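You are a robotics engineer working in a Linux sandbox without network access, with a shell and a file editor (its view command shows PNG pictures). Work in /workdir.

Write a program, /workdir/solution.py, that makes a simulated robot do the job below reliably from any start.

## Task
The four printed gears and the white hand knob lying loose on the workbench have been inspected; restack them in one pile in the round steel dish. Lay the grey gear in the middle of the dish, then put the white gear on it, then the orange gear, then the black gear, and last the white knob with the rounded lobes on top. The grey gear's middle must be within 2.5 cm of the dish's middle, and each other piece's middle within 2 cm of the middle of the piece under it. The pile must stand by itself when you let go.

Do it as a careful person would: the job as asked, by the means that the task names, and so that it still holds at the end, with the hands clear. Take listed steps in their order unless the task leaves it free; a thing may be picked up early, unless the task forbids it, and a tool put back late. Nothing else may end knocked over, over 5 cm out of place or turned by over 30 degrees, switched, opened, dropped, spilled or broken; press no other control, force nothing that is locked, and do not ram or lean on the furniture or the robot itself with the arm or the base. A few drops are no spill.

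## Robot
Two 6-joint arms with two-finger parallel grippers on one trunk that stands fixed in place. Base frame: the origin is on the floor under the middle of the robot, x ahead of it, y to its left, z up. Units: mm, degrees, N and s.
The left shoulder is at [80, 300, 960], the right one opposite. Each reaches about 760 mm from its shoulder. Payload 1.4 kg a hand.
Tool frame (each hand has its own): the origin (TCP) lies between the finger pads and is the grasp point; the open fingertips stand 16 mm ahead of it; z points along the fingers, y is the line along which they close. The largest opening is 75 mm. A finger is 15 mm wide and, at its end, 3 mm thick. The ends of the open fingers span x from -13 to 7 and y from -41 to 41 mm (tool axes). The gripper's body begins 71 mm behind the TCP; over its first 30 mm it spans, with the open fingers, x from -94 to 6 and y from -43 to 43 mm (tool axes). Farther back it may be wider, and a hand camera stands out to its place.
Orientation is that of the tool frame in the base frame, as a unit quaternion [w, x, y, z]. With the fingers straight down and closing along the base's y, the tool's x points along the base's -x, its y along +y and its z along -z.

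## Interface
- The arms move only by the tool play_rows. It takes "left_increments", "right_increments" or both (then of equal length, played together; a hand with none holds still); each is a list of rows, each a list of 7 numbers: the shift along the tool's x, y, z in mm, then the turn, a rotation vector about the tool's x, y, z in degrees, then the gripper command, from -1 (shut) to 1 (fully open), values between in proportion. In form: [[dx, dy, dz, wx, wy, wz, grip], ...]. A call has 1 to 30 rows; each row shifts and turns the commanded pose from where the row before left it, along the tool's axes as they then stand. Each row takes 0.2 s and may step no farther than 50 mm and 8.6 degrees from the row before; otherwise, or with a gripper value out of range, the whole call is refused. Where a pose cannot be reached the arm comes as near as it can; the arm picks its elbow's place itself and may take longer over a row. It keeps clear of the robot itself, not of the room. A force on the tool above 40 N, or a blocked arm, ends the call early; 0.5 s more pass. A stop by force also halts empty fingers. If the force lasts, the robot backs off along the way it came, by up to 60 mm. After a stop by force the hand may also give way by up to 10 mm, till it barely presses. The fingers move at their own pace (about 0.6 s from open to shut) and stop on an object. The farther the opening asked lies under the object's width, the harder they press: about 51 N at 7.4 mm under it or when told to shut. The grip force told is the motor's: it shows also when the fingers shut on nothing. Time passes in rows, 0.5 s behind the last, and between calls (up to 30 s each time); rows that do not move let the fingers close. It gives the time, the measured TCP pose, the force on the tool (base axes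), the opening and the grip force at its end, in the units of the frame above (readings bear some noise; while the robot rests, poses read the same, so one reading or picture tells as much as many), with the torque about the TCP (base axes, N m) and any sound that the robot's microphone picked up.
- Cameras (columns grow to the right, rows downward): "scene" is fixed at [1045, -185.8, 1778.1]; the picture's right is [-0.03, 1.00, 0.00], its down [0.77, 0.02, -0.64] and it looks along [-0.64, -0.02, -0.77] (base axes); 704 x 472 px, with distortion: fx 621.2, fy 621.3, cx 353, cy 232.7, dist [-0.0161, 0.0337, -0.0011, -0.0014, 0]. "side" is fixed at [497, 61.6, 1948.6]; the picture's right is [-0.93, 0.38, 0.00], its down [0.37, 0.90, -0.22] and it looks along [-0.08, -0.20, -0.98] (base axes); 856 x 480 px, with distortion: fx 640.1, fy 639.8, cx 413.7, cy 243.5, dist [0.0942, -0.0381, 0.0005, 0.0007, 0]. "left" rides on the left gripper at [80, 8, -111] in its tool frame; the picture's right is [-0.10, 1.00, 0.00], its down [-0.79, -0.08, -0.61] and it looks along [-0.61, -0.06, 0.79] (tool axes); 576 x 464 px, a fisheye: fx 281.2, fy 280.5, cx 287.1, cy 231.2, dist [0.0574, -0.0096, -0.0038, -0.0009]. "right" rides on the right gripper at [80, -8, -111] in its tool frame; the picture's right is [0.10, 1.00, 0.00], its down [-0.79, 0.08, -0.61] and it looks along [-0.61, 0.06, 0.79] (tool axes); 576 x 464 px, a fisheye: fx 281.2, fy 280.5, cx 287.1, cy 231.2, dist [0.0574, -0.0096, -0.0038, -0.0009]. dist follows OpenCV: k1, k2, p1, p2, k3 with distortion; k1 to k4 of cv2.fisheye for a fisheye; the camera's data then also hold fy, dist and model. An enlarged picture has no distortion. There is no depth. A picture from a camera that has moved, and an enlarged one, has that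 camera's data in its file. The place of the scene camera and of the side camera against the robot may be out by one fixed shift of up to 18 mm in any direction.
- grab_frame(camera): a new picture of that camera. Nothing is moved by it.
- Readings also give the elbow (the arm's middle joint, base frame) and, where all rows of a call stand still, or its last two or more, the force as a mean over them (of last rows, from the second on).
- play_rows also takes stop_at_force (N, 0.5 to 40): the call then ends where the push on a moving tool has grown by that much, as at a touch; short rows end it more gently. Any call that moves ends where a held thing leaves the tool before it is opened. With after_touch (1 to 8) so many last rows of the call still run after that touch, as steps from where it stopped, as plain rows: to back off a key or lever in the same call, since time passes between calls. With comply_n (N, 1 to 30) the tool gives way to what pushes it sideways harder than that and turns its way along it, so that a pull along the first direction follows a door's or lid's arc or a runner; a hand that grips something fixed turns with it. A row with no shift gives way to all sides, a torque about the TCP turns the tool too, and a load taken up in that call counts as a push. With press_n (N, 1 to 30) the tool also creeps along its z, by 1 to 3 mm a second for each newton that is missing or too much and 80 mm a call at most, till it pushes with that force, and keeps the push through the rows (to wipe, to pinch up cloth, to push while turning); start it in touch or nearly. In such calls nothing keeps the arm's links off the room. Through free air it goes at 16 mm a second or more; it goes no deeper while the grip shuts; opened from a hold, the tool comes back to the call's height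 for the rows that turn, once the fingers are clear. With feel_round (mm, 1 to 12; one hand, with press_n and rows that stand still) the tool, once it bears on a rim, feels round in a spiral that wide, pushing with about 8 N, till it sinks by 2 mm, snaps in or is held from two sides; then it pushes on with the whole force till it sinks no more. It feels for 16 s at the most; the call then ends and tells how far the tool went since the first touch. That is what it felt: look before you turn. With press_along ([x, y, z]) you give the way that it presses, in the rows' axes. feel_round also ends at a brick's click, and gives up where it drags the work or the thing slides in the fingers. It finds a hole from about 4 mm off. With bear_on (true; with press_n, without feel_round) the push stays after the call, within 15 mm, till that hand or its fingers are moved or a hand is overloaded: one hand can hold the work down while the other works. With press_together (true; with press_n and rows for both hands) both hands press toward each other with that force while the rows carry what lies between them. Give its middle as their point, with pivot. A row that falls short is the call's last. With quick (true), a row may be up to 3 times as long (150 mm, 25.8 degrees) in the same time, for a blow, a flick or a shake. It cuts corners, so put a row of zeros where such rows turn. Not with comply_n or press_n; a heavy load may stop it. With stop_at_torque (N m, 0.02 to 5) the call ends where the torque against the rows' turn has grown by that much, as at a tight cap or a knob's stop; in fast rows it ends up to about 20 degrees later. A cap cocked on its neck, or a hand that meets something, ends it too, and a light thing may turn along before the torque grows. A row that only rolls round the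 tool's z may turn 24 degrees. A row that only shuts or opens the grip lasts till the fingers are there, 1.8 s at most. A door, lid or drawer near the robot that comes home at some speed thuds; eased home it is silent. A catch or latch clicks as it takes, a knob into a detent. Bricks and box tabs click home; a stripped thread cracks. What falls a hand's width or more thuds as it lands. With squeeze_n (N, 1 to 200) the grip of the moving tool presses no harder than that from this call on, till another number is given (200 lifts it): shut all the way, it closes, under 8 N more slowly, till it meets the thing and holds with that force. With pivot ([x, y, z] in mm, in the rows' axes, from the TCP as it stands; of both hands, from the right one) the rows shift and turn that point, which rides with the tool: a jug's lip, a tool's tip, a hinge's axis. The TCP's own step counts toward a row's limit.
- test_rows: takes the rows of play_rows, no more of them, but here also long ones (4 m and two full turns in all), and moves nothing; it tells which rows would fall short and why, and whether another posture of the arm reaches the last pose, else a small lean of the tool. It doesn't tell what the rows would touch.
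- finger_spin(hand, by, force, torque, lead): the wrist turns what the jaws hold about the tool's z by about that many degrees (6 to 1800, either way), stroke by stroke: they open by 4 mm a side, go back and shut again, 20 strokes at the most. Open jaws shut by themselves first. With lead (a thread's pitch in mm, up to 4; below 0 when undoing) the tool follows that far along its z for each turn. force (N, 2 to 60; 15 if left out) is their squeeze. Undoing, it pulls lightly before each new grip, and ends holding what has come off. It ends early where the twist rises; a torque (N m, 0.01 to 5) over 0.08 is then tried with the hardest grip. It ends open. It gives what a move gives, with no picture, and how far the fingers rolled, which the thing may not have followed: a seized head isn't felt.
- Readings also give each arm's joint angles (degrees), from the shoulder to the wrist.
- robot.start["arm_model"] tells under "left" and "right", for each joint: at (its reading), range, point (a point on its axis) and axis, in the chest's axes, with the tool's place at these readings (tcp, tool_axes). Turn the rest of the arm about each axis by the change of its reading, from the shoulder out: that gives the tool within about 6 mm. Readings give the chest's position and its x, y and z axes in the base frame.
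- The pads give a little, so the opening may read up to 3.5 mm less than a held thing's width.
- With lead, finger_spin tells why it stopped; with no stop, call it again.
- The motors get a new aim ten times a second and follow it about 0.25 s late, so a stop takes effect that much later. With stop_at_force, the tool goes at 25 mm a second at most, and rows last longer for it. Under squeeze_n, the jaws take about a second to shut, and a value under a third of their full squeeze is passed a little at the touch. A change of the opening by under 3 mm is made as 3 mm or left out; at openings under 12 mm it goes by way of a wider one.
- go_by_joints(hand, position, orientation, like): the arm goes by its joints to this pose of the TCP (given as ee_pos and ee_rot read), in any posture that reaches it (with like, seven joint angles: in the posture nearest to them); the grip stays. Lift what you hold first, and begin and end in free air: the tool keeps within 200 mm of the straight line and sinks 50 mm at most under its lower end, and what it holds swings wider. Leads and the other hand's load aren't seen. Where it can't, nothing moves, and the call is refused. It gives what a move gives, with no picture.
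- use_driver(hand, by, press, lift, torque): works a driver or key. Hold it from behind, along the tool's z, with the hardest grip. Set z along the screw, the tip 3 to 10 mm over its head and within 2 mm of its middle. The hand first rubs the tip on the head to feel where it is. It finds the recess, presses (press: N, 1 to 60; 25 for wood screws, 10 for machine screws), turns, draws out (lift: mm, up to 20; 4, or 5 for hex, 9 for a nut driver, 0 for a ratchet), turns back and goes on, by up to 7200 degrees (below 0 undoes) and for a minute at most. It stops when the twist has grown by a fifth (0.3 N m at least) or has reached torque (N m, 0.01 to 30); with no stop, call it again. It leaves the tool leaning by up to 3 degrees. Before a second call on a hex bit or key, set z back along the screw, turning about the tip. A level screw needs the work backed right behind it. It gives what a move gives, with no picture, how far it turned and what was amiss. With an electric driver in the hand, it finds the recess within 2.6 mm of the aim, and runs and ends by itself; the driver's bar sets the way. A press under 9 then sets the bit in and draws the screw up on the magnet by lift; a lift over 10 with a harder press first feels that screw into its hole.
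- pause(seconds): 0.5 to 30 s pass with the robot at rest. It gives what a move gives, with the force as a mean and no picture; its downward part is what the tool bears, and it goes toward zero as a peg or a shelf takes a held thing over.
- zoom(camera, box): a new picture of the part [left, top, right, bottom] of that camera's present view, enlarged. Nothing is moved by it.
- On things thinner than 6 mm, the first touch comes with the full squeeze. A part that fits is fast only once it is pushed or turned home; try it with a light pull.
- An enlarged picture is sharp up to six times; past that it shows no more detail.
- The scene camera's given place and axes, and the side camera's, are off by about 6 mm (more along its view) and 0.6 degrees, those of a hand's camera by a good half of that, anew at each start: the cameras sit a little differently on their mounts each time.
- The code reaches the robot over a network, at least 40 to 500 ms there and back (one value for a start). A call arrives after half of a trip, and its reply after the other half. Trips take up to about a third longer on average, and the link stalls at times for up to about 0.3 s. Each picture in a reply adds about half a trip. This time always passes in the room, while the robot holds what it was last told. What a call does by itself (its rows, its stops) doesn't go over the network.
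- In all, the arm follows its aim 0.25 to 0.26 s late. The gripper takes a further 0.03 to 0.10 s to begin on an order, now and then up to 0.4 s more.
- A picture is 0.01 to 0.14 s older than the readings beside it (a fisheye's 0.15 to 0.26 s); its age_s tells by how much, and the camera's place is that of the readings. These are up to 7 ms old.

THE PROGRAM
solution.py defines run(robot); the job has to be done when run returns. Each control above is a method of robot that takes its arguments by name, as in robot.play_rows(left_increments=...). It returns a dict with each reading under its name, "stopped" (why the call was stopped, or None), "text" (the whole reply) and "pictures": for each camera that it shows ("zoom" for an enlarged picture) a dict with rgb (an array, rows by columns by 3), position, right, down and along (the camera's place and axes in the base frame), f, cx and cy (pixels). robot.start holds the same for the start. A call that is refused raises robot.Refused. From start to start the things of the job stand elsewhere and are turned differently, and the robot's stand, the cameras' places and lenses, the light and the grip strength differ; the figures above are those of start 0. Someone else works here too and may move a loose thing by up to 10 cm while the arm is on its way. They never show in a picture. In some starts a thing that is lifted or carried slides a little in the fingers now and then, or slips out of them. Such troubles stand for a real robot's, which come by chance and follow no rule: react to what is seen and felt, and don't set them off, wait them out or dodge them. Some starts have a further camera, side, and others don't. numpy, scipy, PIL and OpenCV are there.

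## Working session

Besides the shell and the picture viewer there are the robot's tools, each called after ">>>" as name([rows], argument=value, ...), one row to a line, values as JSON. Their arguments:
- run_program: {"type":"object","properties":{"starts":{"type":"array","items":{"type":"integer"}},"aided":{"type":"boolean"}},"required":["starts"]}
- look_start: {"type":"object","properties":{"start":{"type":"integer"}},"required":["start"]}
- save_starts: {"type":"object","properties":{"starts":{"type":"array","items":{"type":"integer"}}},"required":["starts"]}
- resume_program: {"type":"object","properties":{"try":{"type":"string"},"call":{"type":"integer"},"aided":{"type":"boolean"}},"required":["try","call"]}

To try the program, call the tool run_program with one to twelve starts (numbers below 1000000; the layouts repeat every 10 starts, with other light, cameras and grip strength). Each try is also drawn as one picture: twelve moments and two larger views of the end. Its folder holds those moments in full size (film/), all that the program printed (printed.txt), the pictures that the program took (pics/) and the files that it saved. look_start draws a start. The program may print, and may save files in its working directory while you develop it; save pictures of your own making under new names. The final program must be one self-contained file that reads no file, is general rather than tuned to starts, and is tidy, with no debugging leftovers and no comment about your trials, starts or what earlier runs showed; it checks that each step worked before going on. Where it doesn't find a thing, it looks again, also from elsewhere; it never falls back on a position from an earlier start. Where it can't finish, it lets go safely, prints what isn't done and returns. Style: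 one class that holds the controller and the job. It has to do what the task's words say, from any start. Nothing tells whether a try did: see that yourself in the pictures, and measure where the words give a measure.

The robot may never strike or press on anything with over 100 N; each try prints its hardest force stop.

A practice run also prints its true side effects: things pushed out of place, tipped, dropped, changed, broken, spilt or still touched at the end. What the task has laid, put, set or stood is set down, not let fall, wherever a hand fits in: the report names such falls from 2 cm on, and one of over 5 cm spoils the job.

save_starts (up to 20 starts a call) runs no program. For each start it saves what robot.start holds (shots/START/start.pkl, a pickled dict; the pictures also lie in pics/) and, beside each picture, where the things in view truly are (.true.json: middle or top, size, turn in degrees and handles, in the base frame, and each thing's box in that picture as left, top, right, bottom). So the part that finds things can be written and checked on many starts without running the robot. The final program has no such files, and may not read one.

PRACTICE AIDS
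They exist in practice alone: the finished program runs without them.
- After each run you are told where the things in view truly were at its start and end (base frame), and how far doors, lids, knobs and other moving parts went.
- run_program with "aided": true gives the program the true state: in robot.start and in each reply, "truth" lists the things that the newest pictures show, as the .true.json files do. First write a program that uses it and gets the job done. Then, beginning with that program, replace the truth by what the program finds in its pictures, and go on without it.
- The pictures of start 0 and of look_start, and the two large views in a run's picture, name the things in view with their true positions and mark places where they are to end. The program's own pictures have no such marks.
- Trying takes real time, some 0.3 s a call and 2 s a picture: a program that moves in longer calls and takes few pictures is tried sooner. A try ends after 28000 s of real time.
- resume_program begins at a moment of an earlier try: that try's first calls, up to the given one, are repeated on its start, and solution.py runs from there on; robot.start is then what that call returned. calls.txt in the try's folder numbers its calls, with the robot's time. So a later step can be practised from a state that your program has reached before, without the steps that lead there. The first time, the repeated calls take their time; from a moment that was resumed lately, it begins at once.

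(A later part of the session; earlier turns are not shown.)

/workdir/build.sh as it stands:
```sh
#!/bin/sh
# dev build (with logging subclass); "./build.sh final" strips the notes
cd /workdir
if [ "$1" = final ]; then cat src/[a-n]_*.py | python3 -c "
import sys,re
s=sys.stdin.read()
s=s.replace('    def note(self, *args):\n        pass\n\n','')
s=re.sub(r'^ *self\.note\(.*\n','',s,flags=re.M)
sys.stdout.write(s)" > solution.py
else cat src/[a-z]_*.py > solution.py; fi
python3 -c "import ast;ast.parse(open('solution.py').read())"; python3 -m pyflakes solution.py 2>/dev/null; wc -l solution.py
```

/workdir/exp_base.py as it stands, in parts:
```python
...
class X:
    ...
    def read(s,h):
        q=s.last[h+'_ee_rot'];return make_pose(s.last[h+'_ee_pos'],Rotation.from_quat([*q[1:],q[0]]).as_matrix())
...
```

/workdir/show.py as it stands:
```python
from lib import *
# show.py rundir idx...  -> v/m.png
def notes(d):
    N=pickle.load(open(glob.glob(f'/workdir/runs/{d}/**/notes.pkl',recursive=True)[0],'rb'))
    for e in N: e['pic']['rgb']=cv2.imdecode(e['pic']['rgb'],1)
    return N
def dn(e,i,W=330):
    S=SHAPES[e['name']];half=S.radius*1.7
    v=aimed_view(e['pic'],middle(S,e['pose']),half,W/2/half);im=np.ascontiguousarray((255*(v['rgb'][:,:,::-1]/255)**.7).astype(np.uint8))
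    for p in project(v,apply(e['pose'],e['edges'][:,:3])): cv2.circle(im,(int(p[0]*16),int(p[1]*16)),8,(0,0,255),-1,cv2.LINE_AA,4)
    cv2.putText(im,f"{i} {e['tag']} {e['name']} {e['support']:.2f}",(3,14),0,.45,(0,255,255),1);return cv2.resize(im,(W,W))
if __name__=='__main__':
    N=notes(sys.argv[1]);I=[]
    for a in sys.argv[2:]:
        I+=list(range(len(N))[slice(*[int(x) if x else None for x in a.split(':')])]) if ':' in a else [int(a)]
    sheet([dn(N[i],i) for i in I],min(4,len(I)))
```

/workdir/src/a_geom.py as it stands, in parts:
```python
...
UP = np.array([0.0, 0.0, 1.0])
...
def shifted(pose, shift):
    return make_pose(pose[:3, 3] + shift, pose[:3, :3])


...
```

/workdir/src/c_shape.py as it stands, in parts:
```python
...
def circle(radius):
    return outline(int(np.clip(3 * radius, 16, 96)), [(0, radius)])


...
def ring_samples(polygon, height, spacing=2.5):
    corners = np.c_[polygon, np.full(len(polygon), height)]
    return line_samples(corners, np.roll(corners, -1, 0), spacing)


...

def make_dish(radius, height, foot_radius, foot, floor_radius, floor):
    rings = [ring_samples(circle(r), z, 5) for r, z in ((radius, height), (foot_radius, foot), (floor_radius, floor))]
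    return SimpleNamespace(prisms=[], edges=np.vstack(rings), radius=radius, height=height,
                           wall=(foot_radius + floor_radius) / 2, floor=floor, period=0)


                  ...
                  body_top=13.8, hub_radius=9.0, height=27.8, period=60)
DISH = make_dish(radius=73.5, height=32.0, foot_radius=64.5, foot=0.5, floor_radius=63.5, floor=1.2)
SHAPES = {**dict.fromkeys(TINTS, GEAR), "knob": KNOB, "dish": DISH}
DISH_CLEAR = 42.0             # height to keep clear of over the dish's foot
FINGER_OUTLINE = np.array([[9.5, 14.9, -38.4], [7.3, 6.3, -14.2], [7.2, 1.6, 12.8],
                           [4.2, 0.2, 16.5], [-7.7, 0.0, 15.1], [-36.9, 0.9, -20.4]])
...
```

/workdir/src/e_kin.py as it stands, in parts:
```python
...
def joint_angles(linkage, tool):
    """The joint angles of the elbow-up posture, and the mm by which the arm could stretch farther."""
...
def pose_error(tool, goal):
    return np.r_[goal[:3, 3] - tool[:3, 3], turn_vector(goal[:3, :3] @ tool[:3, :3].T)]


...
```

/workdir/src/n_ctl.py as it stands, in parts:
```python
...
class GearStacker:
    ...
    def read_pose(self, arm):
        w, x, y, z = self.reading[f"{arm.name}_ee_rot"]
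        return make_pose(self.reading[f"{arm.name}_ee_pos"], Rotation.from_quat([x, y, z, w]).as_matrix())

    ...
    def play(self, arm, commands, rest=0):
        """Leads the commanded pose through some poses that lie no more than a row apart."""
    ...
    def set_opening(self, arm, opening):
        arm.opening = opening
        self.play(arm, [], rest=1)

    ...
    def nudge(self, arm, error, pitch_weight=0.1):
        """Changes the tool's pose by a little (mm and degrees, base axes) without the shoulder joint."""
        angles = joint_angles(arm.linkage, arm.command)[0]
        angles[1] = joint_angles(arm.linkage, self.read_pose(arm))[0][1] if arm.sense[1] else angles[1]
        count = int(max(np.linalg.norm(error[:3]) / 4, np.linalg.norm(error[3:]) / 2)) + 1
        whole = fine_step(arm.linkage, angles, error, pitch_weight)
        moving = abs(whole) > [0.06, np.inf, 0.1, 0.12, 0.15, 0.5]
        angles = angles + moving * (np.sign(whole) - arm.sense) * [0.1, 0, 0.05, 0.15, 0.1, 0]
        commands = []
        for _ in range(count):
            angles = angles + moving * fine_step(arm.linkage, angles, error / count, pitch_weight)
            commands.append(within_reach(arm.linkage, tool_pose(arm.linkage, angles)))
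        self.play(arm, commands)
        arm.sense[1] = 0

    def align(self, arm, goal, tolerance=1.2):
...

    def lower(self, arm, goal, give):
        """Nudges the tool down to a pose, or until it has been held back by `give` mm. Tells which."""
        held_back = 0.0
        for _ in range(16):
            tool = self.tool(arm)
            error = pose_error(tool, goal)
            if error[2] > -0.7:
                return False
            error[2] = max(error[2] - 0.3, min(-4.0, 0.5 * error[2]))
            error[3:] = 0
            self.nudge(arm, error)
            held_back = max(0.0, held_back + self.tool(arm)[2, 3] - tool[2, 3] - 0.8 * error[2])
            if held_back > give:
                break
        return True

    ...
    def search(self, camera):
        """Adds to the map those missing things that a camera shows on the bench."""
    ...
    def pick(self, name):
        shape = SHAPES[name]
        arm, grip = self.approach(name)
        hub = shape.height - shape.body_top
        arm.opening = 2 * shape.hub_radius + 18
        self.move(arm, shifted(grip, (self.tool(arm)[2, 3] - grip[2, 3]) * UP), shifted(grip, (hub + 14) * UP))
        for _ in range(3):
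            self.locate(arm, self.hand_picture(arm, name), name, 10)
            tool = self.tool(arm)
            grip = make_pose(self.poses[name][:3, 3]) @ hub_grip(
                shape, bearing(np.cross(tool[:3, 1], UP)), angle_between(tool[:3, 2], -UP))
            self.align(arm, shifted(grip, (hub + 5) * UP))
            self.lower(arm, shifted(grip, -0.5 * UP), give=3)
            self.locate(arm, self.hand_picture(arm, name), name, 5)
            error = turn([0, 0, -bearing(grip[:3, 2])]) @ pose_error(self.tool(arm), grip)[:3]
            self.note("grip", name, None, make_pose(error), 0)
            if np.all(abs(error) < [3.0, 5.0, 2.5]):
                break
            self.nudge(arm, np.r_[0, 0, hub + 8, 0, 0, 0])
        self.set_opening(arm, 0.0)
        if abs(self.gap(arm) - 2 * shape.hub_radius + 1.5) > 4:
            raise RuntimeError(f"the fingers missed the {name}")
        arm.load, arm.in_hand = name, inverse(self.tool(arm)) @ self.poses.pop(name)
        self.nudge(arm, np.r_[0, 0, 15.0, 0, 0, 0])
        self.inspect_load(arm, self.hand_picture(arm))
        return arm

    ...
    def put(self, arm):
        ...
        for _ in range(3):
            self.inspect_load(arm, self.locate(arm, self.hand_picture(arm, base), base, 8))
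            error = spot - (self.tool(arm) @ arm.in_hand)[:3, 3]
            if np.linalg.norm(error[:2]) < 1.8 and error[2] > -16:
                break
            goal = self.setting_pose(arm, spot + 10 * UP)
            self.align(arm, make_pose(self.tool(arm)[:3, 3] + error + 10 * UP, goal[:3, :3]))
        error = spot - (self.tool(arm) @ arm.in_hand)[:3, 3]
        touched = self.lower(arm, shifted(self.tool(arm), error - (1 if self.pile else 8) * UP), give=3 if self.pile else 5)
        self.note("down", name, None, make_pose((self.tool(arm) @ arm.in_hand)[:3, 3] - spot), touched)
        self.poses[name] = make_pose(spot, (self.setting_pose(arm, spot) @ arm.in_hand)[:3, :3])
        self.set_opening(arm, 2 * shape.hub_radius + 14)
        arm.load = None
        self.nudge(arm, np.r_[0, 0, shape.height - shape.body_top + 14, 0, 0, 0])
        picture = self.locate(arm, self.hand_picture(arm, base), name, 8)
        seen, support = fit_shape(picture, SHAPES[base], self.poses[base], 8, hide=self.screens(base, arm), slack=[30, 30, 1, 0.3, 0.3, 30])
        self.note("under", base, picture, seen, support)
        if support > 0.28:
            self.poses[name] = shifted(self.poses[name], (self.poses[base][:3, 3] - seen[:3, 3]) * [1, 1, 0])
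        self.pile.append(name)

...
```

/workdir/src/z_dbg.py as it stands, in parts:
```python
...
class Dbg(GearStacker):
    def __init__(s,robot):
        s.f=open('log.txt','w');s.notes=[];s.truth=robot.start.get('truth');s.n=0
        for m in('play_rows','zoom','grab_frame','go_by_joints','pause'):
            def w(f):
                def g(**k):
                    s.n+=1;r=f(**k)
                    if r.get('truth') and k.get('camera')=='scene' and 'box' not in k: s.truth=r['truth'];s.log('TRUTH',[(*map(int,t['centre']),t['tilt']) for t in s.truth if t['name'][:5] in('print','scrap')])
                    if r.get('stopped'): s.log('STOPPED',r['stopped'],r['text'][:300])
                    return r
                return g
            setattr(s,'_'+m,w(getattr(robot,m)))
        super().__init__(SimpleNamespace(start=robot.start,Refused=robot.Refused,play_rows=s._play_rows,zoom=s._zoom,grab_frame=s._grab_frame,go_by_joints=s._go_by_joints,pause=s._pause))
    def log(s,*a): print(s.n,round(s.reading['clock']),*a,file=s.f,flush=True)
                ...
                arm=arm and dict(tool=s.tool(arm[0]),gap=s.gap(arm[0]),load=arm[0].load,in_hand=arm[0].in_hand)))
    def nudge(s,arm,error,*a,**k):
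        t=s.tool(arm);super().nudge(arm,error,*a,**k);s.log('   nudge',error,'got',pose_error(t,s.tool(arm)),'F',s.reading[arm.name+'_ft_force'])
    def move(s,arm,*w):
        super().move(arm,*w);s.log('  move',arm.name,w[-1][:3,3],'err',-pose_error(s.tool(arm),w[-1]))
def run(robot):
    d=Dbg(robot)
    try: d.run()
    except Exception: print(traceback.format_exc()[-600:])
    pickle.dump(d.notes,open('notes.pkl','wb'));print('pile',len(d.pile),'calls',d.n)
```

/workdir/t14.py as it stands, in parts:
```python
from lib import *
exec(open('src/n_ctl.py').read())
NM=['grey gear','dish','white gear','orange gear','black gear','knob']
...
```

```bash
cd /workdir && cat runs/007_start2/log.txt | cut -c1-190 | head -95
```

```text
1 3   move left [ 397.4  302.1 1015. ] err [13.6  0.9 -0.1 -0.  -3.4  0.1]
2 5   move right [ 292.5 -377.5 1015. ] err [-0.5  0.5 -1.9 -0.   0.3 -0.1]
3 8   move left [ 281.3  455.  1029.8] err [ 0.7  0.8 -0.1 -0.1  0.8 -0.1]
4 12   move right [ 281.3 -454.8 1029.8] err [ 0.9 -0.  -1.1  0.2  0.6  0.6]
5 12 TRUTH [(475, -361, 931, 0), (391, -234, 941, 0), (585, -205, 931, 0), (453, -21, 931, 0), (651, -403, 931, 0), (553, -79, 934, 0)]
6 12 bench dish [ 398.5 -232.   927.3] 0.6  #0
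7 12 bench knob [564.7 -76.4 922.8] 0.7  #1
8 12 bench grey gear [ 660.8 -400.1  920.8] 0.81  #2
9 12 bench grey gear [ 597.3 -201.6  923.9] 0.77  #3
10 12 bench grey gear [464.  -18.5 921.8] 0.78  #4
11 12 bench grey gear [ 486.7 -357.   922.2] 0.79  #5
11 12 plan grey gear [ 481.5 -357.2  948.8] 0.68 lean 22 head -8 
12 20   move right [ 481.5 -357.2 1003.8] err [-1.4 -1.   1.6  0.1 -0.2 -0.4]
13 20 TRUTH [(475, -361, 931, 0), (391, -234, 941, 0), (585, -205, 931, 0), (453, -21, 931, 0), (651, -403, 931, 0), (553, -79, 934, 0)]
14 20 fingers None [ 2.7  0.9 -8.3] 0.92  
14 20 locate grey gear [ 481.1 -362.9  923.3] 0.63 d [-4.4 -5.1  3.3] tilt [-0.9 -2.4] #6
14 20 plan grey gear [ 481.5 -357.2  948.8] 0.68 lean 22 head -8 
15 23   move right [ 481.5 -357.2  972.8] err [ 1.1  1.5 -2.8  0.3  0.6 -0.1]
16 23 locate grey gear [ 485.3 -359.1  921. ] 0.62 d [-0.1 -1.4  1. ] tilt [-0.1  0. ] #7
17 25    nudge [-1.2 -2.8 -5.2 -0.4  0.  -0. ] got [-2.  -1.7 -6.7 -0.3  0.4 -0.2] F [2.7, -0.3, 1.3]
18 26    nudge [ 0.8 -1.1  1.5 -0.1 -0.3  0.2] got [-0.2 -2.2 -0.3  0.   0.1 -0. ] F [-2.7, -0.1, -2.1]
19 26    nudge [ 1.   1.1  1.8 -0.1 -0.4  0.2] got [ 0.7  1.5  1.7 -0.1 -0.1  0.2] F [-3.2, -0.1, -3.2]
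20 27    nudge [ 0.3 -0.4 -7.7  0.   0.   0. ] got [ 2.4 -0.9 -3.9 -0.1 -0.7 -0.1] F [4.5, -0.5, 3.8]
21 28    nudge [-2.1  0.5 -5.7  0.   0.   0. ] got [-2.7  0.7 -8.   0.1  0.7 -0.1] F [0.7, 0.3, 0.3]
22 29    nudge [ 0.6 -0.2 -3.8  0.   0.   0. ] got [ 0.9 -0.2 -2.2  0.  -0.3  0.2] F [2.6, -0.2, 0.7]
23 30    nudge [-0.3  0.  -1.6  0.   0.   0. ] got [-0.3  0.4 -0.9 -0.  -0.1  0. ] F [3.6, -1.2, 3.8]
24 30 locate grey gear [ 485.1 -357.   919.4] 0.63 d [-0.3  0.7 -0.6] tilt [0.1 0.1] #8
24 30 grip grey gear [-0.3  0.2 -0.5] 0.0  
26 33    nudge [ 0.  0. 15.  0.  0.  0.] got [-3.7  0.4  9.7  0.2  1.3  0. ] F [-4.4, 1.2, -2.7]
27 33 load grey gear [ 482.4 -357.6  929.6] 0.65 inhand [ 1.4  0.1 13. ] tilt [0.  1.2] gap 22.8 #9
27 33 plan grey gear [ 389.9 -234.2  950.7] 0.78 lean 22 head 12 
28 37   move right [ 389.9 -234.2 1006.5] err [-0.1 -0.4 -1.2  0.1  0.7 -0.1]
29 37 TRUTH [(383, -241, 987, 1), (391, -234, 941, 0), (585, -205, 931, 0), (453, -21, 931, 0), (651, -403, 931, 0), (553, -79, 934, 0)]
30 37 locate dish [ 401.7 -226.   931.1] 0.42 d [ 8.3  7.3 11.1] tilt [0.2 0.6] #10
30 37 load grey gear [ 384.2 -240.9  964.5] 0.63 inhand [ 1.3  0.  13.1] tilt [-0.1 -0.1] gap 22.8 #11
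31 39   move right [ 389.8 -234.1  970.8] err [-0.7 -1.1  3.2  0.1 -0.3  0.2]
32 39 locate dish [ 393.3 -234.6  919.1] 0.5 d [-0.  -1.3 -0.9] tilt [0.7 0.2] #12
32 39 load grey gear [ 392.6 -232.9  945.4] 0.62 inhand [ 1.4  0.  12.9] tilt [-0.7 -0.5] gap 22.8 #13
33 41    nudge [  0.7  -0.4 -14.2   0.7   0.5  -0. ] got [  0.7   0.1 -13.5   0.6  -0.2  -0.1] F [1.7, 0.3, 1.3]
34 41 locate dish [ 393.7 -234.7  920.3] 0.49 d [ 0.3 -1.3  0.3] tilt [ 0.2 -0.4] #14
34 41 load grey gear [ 393.1 -231.1  931.7] 0.64 inhand [ 1.5  0.  12.9] tilt [-0.2 -0.3] gap 22.8 #15
35 42    nudge [ 0.2 -2.2 -0.5  0.2  0.3 -0. ] got [ 0.3 -1.4 -0.2  0.4  0.2 -0.5] F [-2.3, 0.0, -0.4]
36 42 locate dish [ 393.3 -233.   919.8] 0.48 d [-0.   0.4 -0.2] tilt [0.2 0. ] #16
36 42 load grey gear [ 393.3 -232.6  931.7] 0.64 inhand [ 1.5  0.  12.9] tilt [-0.  -0.1] gap 22.8 #17
37 44    nudge [ 0.  -0.7 -9.2  0.   0.   0. ] got [-0.1 -1.1 -7.   0.  -0.1 -0. ] F [1.0, 0.8, 1.8]
38 45    nudge [ 0.1  0.4 -5.7  0.   0.   0. ] got [ 0.2  0.6 -0.5  0.3 -0.7  0. ] F [4.0, 0.2, 6.6]
39 46    nudge [-0.1 -0.2 -5.5  0.   0.   0. ] got [ 0.2 -0.4 -0.4 -0.1 -0.1 -0.1] F [2.0, 0.9, 10.0]
39 46 down grey gear [ 0.8 -0.1  2.7] 1.0  
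41 49    nudge [ 0.  0. 24.  0.  0.  0.] got [-5.3  0.6 11.4 -0.5  2.1  0.3] F [-5.1, -2.6, -4.0]
42 49 locate grey gear [ 398.2 -235.9  924.6] 0.65 d [ 4.9 -2.6  3.4] tilt [-1.2 -0.5] #18
42 49 under dish [ 386.9 -229.2  918.1] 0.47 d [-6.5  4.1 -1.9] tilt [ 0.6 -0.2] #19
42 49 plan white gear [ 590.6 -203.   948.5] 0.74 lean 34 head 10 
43 54   move right [ 590.6 -203.  1003.5] err [-0.   1.6  3.5  0.1 -0.4  0.2]
44 54 TRUTH [(397, -239, 945, 0), (391, -234, 941, 0), (585, -205, 931, 0), (453, -21, 931, 0), (651, -403, 931, 0), (553, -79, 934, 0)]
45 54 fingers None [-0.1 -0.1  0.1] 0.86  
45 54 locate white gear [ 582.7 -203.7  909.7] 0.71 d [-12.8  -1.6 -10.3] tilt [-0.4 -0.1] #20
45 54 plan white gear [ 591.3 -202.9  948.7] 0.88 lean 28 head 10 
46 57   move right [ 591.3 -202.9  972.7] err [ 0.2  0.  -7.5 -0.   1.   0.1]
47 57 locate white gear [ 595.4 -200.1  919.5] 0.65 d [-0.   2.1 -0.5] tilt [ 0.4 -0.1] #21
48 58    nudge [-0.3  1.8 -2.1  0.2  0.   0. ] got [ 0.9  1.6 -3.2 -0.  -0.   0.1] F [5.7, 0.2, 2.7]
49 59    nudge [-1.2  0.2 -7.2  0.   0.   0. ] got [ -2.4  -0.3 -10.   -0.2   1.   -0. ] F [5.3, 1.7, 1.6]
50 60    nudge [ 1.2  0.5 -4.   0.   0.   0. ] got [ 1.1  0.1 -0.3  0.  -0.2  0. ] F [1.4, 1.0, 0.7]
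51 61    nudge [ 0.1  0.4 -4.   0.   0.   0. ] got [ 1.2  0.3 -3.9  0.  -0.1 -0. ] F [5.7, 0.5, 3.2]
52 61 locate white gear [ 595.4 -200.7  919. ] 0.63 d [-0.1  1.4 -1. ] tilt [-0.1  0.2] #22
52 61 grip white gear [-0.7  1.6 -0.6] 0.0  
54 64    nudge [ 0.  0. 15.  0.  0.  0.] got [-1.9 -0.6 15.8  0.1 -0.2  0. ] F [5.9, 1.9, 2.6]
55 64 load white gear [ 592.9 -203.9  935.7] 0.69 inhand [ 2.9  0.1 12.4] tilt [-0.  -0.1] gap 22.5 #23
55 64 plan white gear [ 396.9 -238.1  972.6] 0.94 lean 27 head 10 
56 68   move right [ 396.9 -238.1 1006.4] err [-0.5 -0.8 -2.3 -0.2  0.7  0.3]
57 68 locate grey gear [ 405.9 -235.9  933.6] 0.55 d [ 6.1  1.5 12.4] tilt [-0. -0.] #24
57 68 load white gear [ 392.8 -240.   962.3] 0.64 inhand [ 2.9  0.  12.3] tilt [-0.4  0.8] gap 22.5 #25
58 70   move right [ 397.  -238.   992.5] err [-4.  -1.8 -2.3 -0.4  0.6  0.3]
59 70 locate grey gear [ 400.4 -237.4  920.6] 0.57 d [ 0.5  0.1 -0.6] tilt [-0.1  0.1] #26
59 70 load white gear [ 394.9 -239.5  961.4] 0.64 inhand [ 2.9  0.  12.4] tilt [-0.3  0.6] gap 22.5 #27
60 72    nudge [ 5.   2.1 -8.2  0.3 -0.6 -0. ] got [ 7.8  1.5 -1.6  0.4 -1.9 -0. ] F [-0.2, -0.9, 1.3]
61 73    nudge [-2.8  0.6 -6.6 -0.1  1.3  0. ] got [-2.5  1.3 -8.4 -0.1  0.7  0.2] F [-0.9, -0.4, 1.2]
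62 73 locate grey gear [ 399.3 -237.6  921.6] 0.58 d [-0.5 -0.2  0.4] tilt [ 0.2 -0.1] #28
62 73 load white gear [ 401.3 -236.3  951.1] 0.66 inhand [ 2.9  0.1 12.4] tilt [-0.1 -0.6] gap 22.5 #29
63 74    nudge [-1.5 -1.2  2.1  0.1  0.6 -0. ] got [-3.2 -1.4 -1.2  0.2  0.7 -0.3] F [-3.0, -0.1, -1.8]
64 75    nudge [ 1.7  0.2  3.3 -0.1 -0.2  0.3] got [ 1.   1.   2.6  0.2 -0.2  0.1] F [-4.2, -1.0, -3.4]
65 75 locate grey gear [ 400.4 -238.3  921.1] 0.59 d [ 0.6 -0.9 -0.1] tilt [ 0.1 -0.2] #30
65 75 load white gear [ 398.4 -235.4  952.6] 0.66 inhand [ 2.9  0.1 12.3] tilt [0.3 0.1] gap 22.5 #31
66 77    nudge [ 1.5 -2.   0.6 -0.3 -0.1 -0. ] got [ 1.2 -1.   0.8 -0.  -0.2 -0.3] F [-0.8, 1.0, -3.1]
67 78    nudge [ 0.1 -1.  -5.6  0.   0.   0. ] got [ 2.4 -1.6 -2.2  0.1 -0.5 -0.2] F [0.9, 1.4, 1.3]
68 79    nudge [-2.3  0.6 -4.5  0.   0.   0. ] got [-2.3  1.6 -5.  -0.1  0.5  0.1] F [2.4, -0.2, 1.6]
69 80    nudge [ 0. -1. -4.  0.  0.  0.] got [ 0.1 -1.8 -2.8  0.   0.   0. ] F [2.6, 1.0, 3.8]
70 80    nudge [-0.1  0.8 -1.5  0.   0.   0. ] got [ 0.6  1.2 -0.1  0.  -0.2  0. ] F [2.4, -0.5, 3.6]
71 81    nudge [-0.7 -0.4 -1.4  0.   0.   0. ] got [-0.1 -0.1 -0.1  0.1 -0.1  0. ] F [1.7, 0.8, 3.2]
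71 81 down white gear [0.7 0.4 0. ] 1.0  
73 84    nudge [ 0.  0. 24.  0.  0.  0.] got [-3.9 -0.2 17.6 -0.1  0.9  0.1] F [-2.8, -0.1, -1.9]
74 84 locate white gear [ 401.1 -241.   943.2] 0.69 d [ 1.3 -3.5 -0. ] tilt [-0.1  0.3] #32
74 84 under grey gear [ 398.3 -233.4  921.1] 0.54 d [-1.5  4.1 -0.1] tilt [-0.  0.] #33
74 84 plan orange gear [459.7 -20.7 948.8] 0.97 lean 22 head 35 
75 89   move right [ 459.7  -20.7 1003.8] err [ 0.6 -2.3  1.7  0.4 -0.3 -0.4]
76 89 TRUTH [(397, -239, 945, 0), (391, -234, 941, 0), (398, -243, 967, 0), (453, -21, 931, 0), (651, -403, 931, 0), (553, -79, 934, 0)]
```

View /workdir/runs/007_start2/film.png

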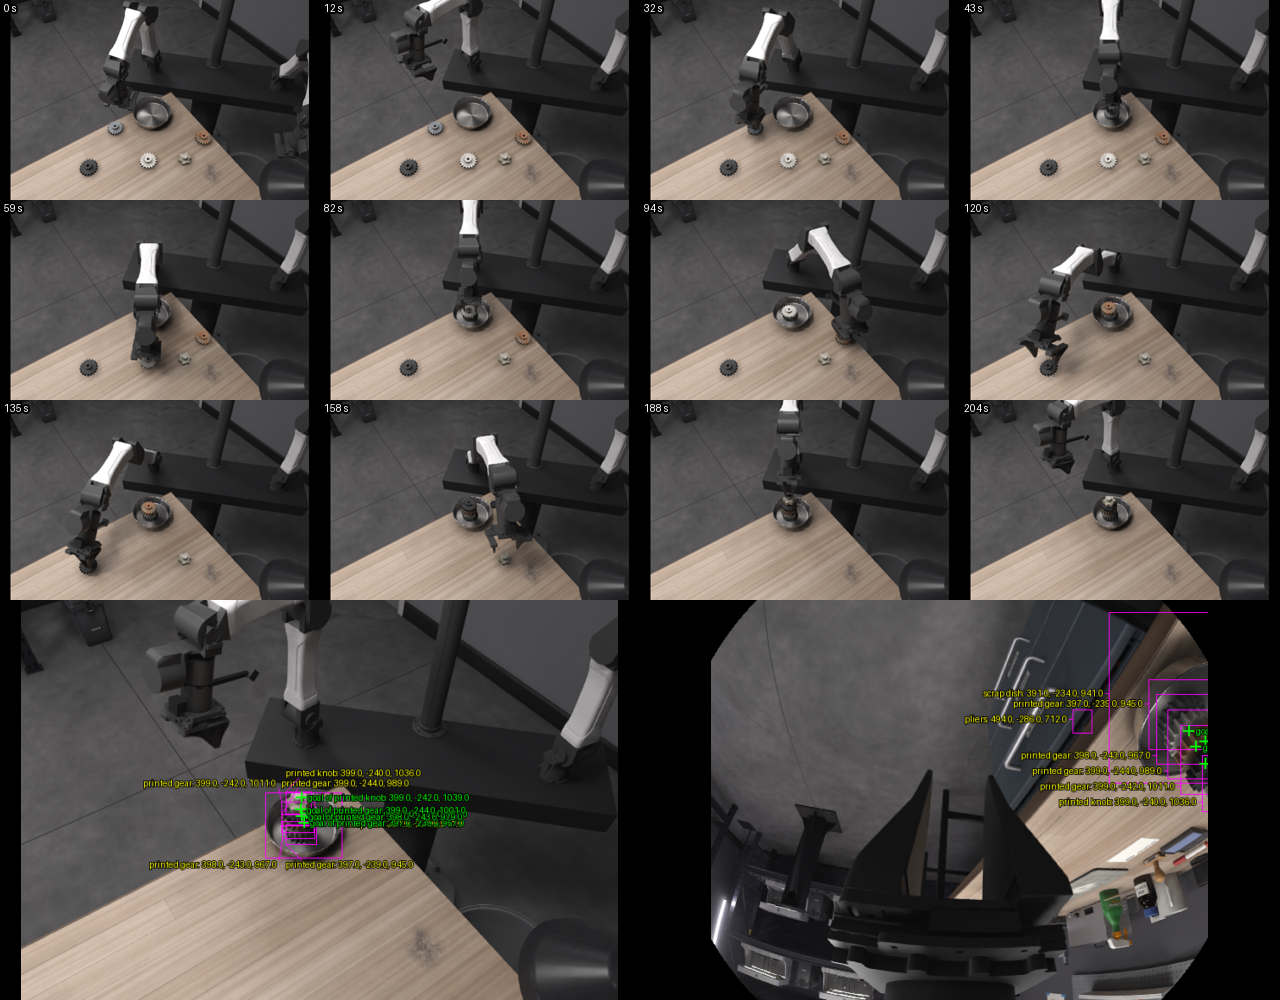

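```bash
cd /workdir; python3 show.py 007_start2 0 10 16 19 8 11 26 33
```

```text
(no output)
```

View /workdir/v/m.png

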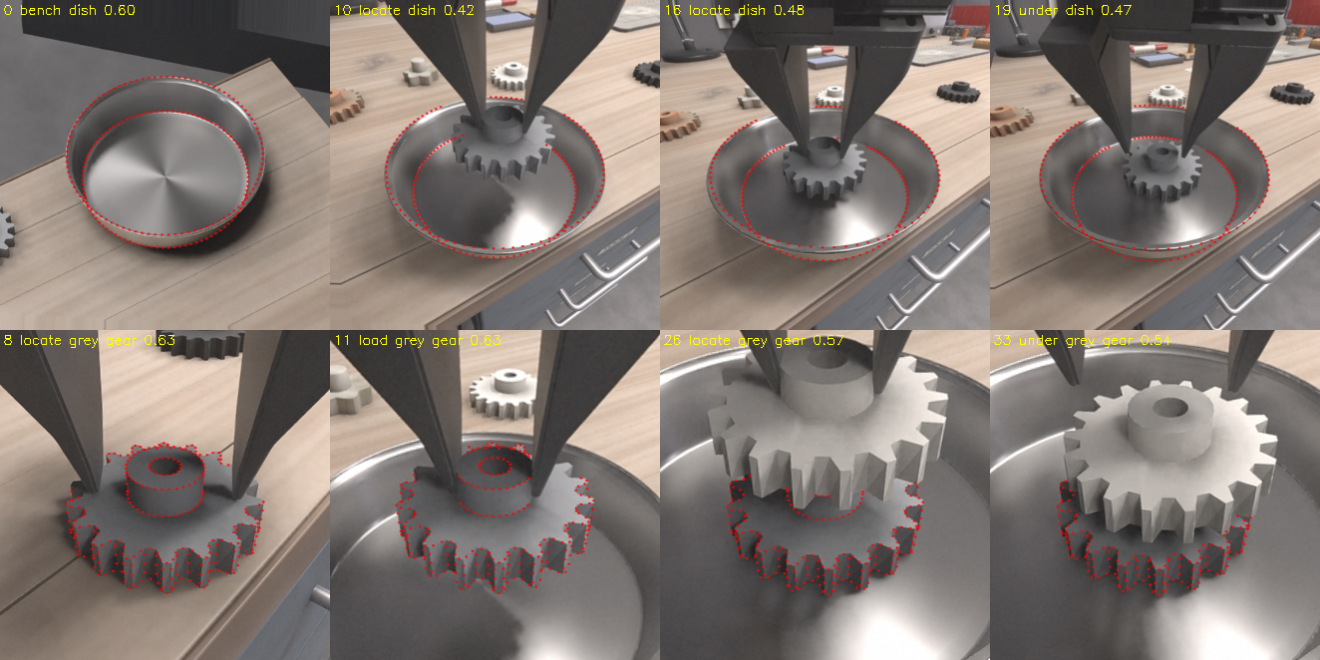

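```bash
cd /workdir && cat > ed.py <<'E'
def sub(p,*pairs):
    p='/workdir/src/'+p;s=open(p).read()
    for a,b in zip(pairs[::2],pairs[1::2]):
        assert s.count(a)==1,(s.count(a),a);s=s.replace(a,b)
    open(p,'w').write(s)
def fn(p,name,new):
    """replace a whole function/method"""
    import re
    p='/workdir/src/'+p;s=open(p).read()
    m=re.search(r'^( *)def '+name+r'\(.*\n(?:\1 .*\n|\n(?=\1 ))*',s,flags=re.M);assert m,name
    e=m.end()
    if not new:
        while s[e:e+1]=='\n': e+=1
    open(p,'w').write(s[:m.start()]+new.lstrip('\n')+s[e:])
E
python3 - <<'E'
from ed import *
fn('c_shape.py','make_dish','''
def make_dish(rings, floor):
    """A dish that shows as (radius, height) rings: the rim, the wall's lower end outside, and inside."""
    edges = np.vstack([ring_samples(circle(radius), height, 5) for radius, height in rings])
    return SimpleNamespace(prisms=[], edges=edges, radius=rings[0][0], height=rings[0][1],
                           wall=(rings[1][0] + rings[2][0]) / 2, floor=floor, period=0)
''')
sub('c_shape.py','make_dish(radius=73.5, height=32.0, foot_radius=64.5, foot=0.5, floor_radius=63.5, floor=1.2)','make_dish([(73.5, 42.0), (64.5, 10.5), (63.5, 11.2)], floor=14.0)',
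"DISH_CLEAR = 42.0             # height to keep clear of over the dish's foot\n","")
sub('f_plan.py','DISH_CLEAR','DISH.height')
sub('n_ctl.py','DISH_CLEAR','DISH.height',
'''self.lower(arm, shifted(grip, -0.5 * UP), give=3)''','''self.lower(arm, shifted(grip, 1.0 * UP), give=2)''',
'''error - (1 if self.pile else 8) * UP), give=3 if self.pile else 5)''','''error - (0 if self.pile else 1.5) * UP), give=2)''',
'''        self.set_opening(arm, 2 * shape.hub_radius + 14)
        arm.load = None
        self.nudge(arm, np.r_[0, 0, shape.height - shape.body_top + 14, 0, 0, 0])
''','''        self.set_opening(arm, 2 * shape.hub_radius + 4)
        arm.load = None
        arm.opening += 14
        self.nudge(arm, np.r_[0, 0, shape.height - shape.body_top + 14, 0, 0, 0])
''',
'''        self.play(arm, commands)
        arm.sense[1] = 0
''','''        self.play(arm, commands)
        arm.sense[1] = 0
''')
fn('n_ctl.py','lower','''
    def lower(self, arm, goal, give):
        """Nudges the tool down to a pose, or until it has been held back by `give` mm close to it."""
        held_back = 0.0
        for _ in range(12):
            tool = self.tool(arm)
            error = pose_error(tool, goal)
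            if error[2] > -0.7 or held_back > give - 0.5 * error[2]:
                break
            error[2] = max(error[2] - 0.2, min(-3.0, 0.55 * error[2]))
            error[3:] = 0
            self.nudge(arm, error)
            held_back = max(0.0, held_back + self.tool(arm)[2, 3] - tool[2, 3] - error[2])
        return held_back
''')
fn('z_dbg.py','nudge','''
    def nudge(s,arm,error,*a,**k):
        t=s.tool(arm);J=lambda T:joint_angles(arm.linkage,T)[0];b=(J(arm.command),J(s.read_pose(arm)),arm.sense.copy())
        super().nudge(arm,error,*a,**k);s.log('   nudge',error,'got',pose_error(t,s.tool(arm)),'F',s.reading[arm.name+'_ft_force'])
        s.nudges.append((*b,J(arm.command),J(s.read_pose(arm)),error,pose_error(t,s.tool(arm))))
''')
sub('z_dbg.py','s.notes=[];','s.notes=[];s.nudges=[];',"pickle.dump(d.notes,","pickle.dump(d.nudges,open('nudges.pkl','wb'));pickle.dump(d.notes,")
E
./build.sh
```

```text
1119 solution.py
```

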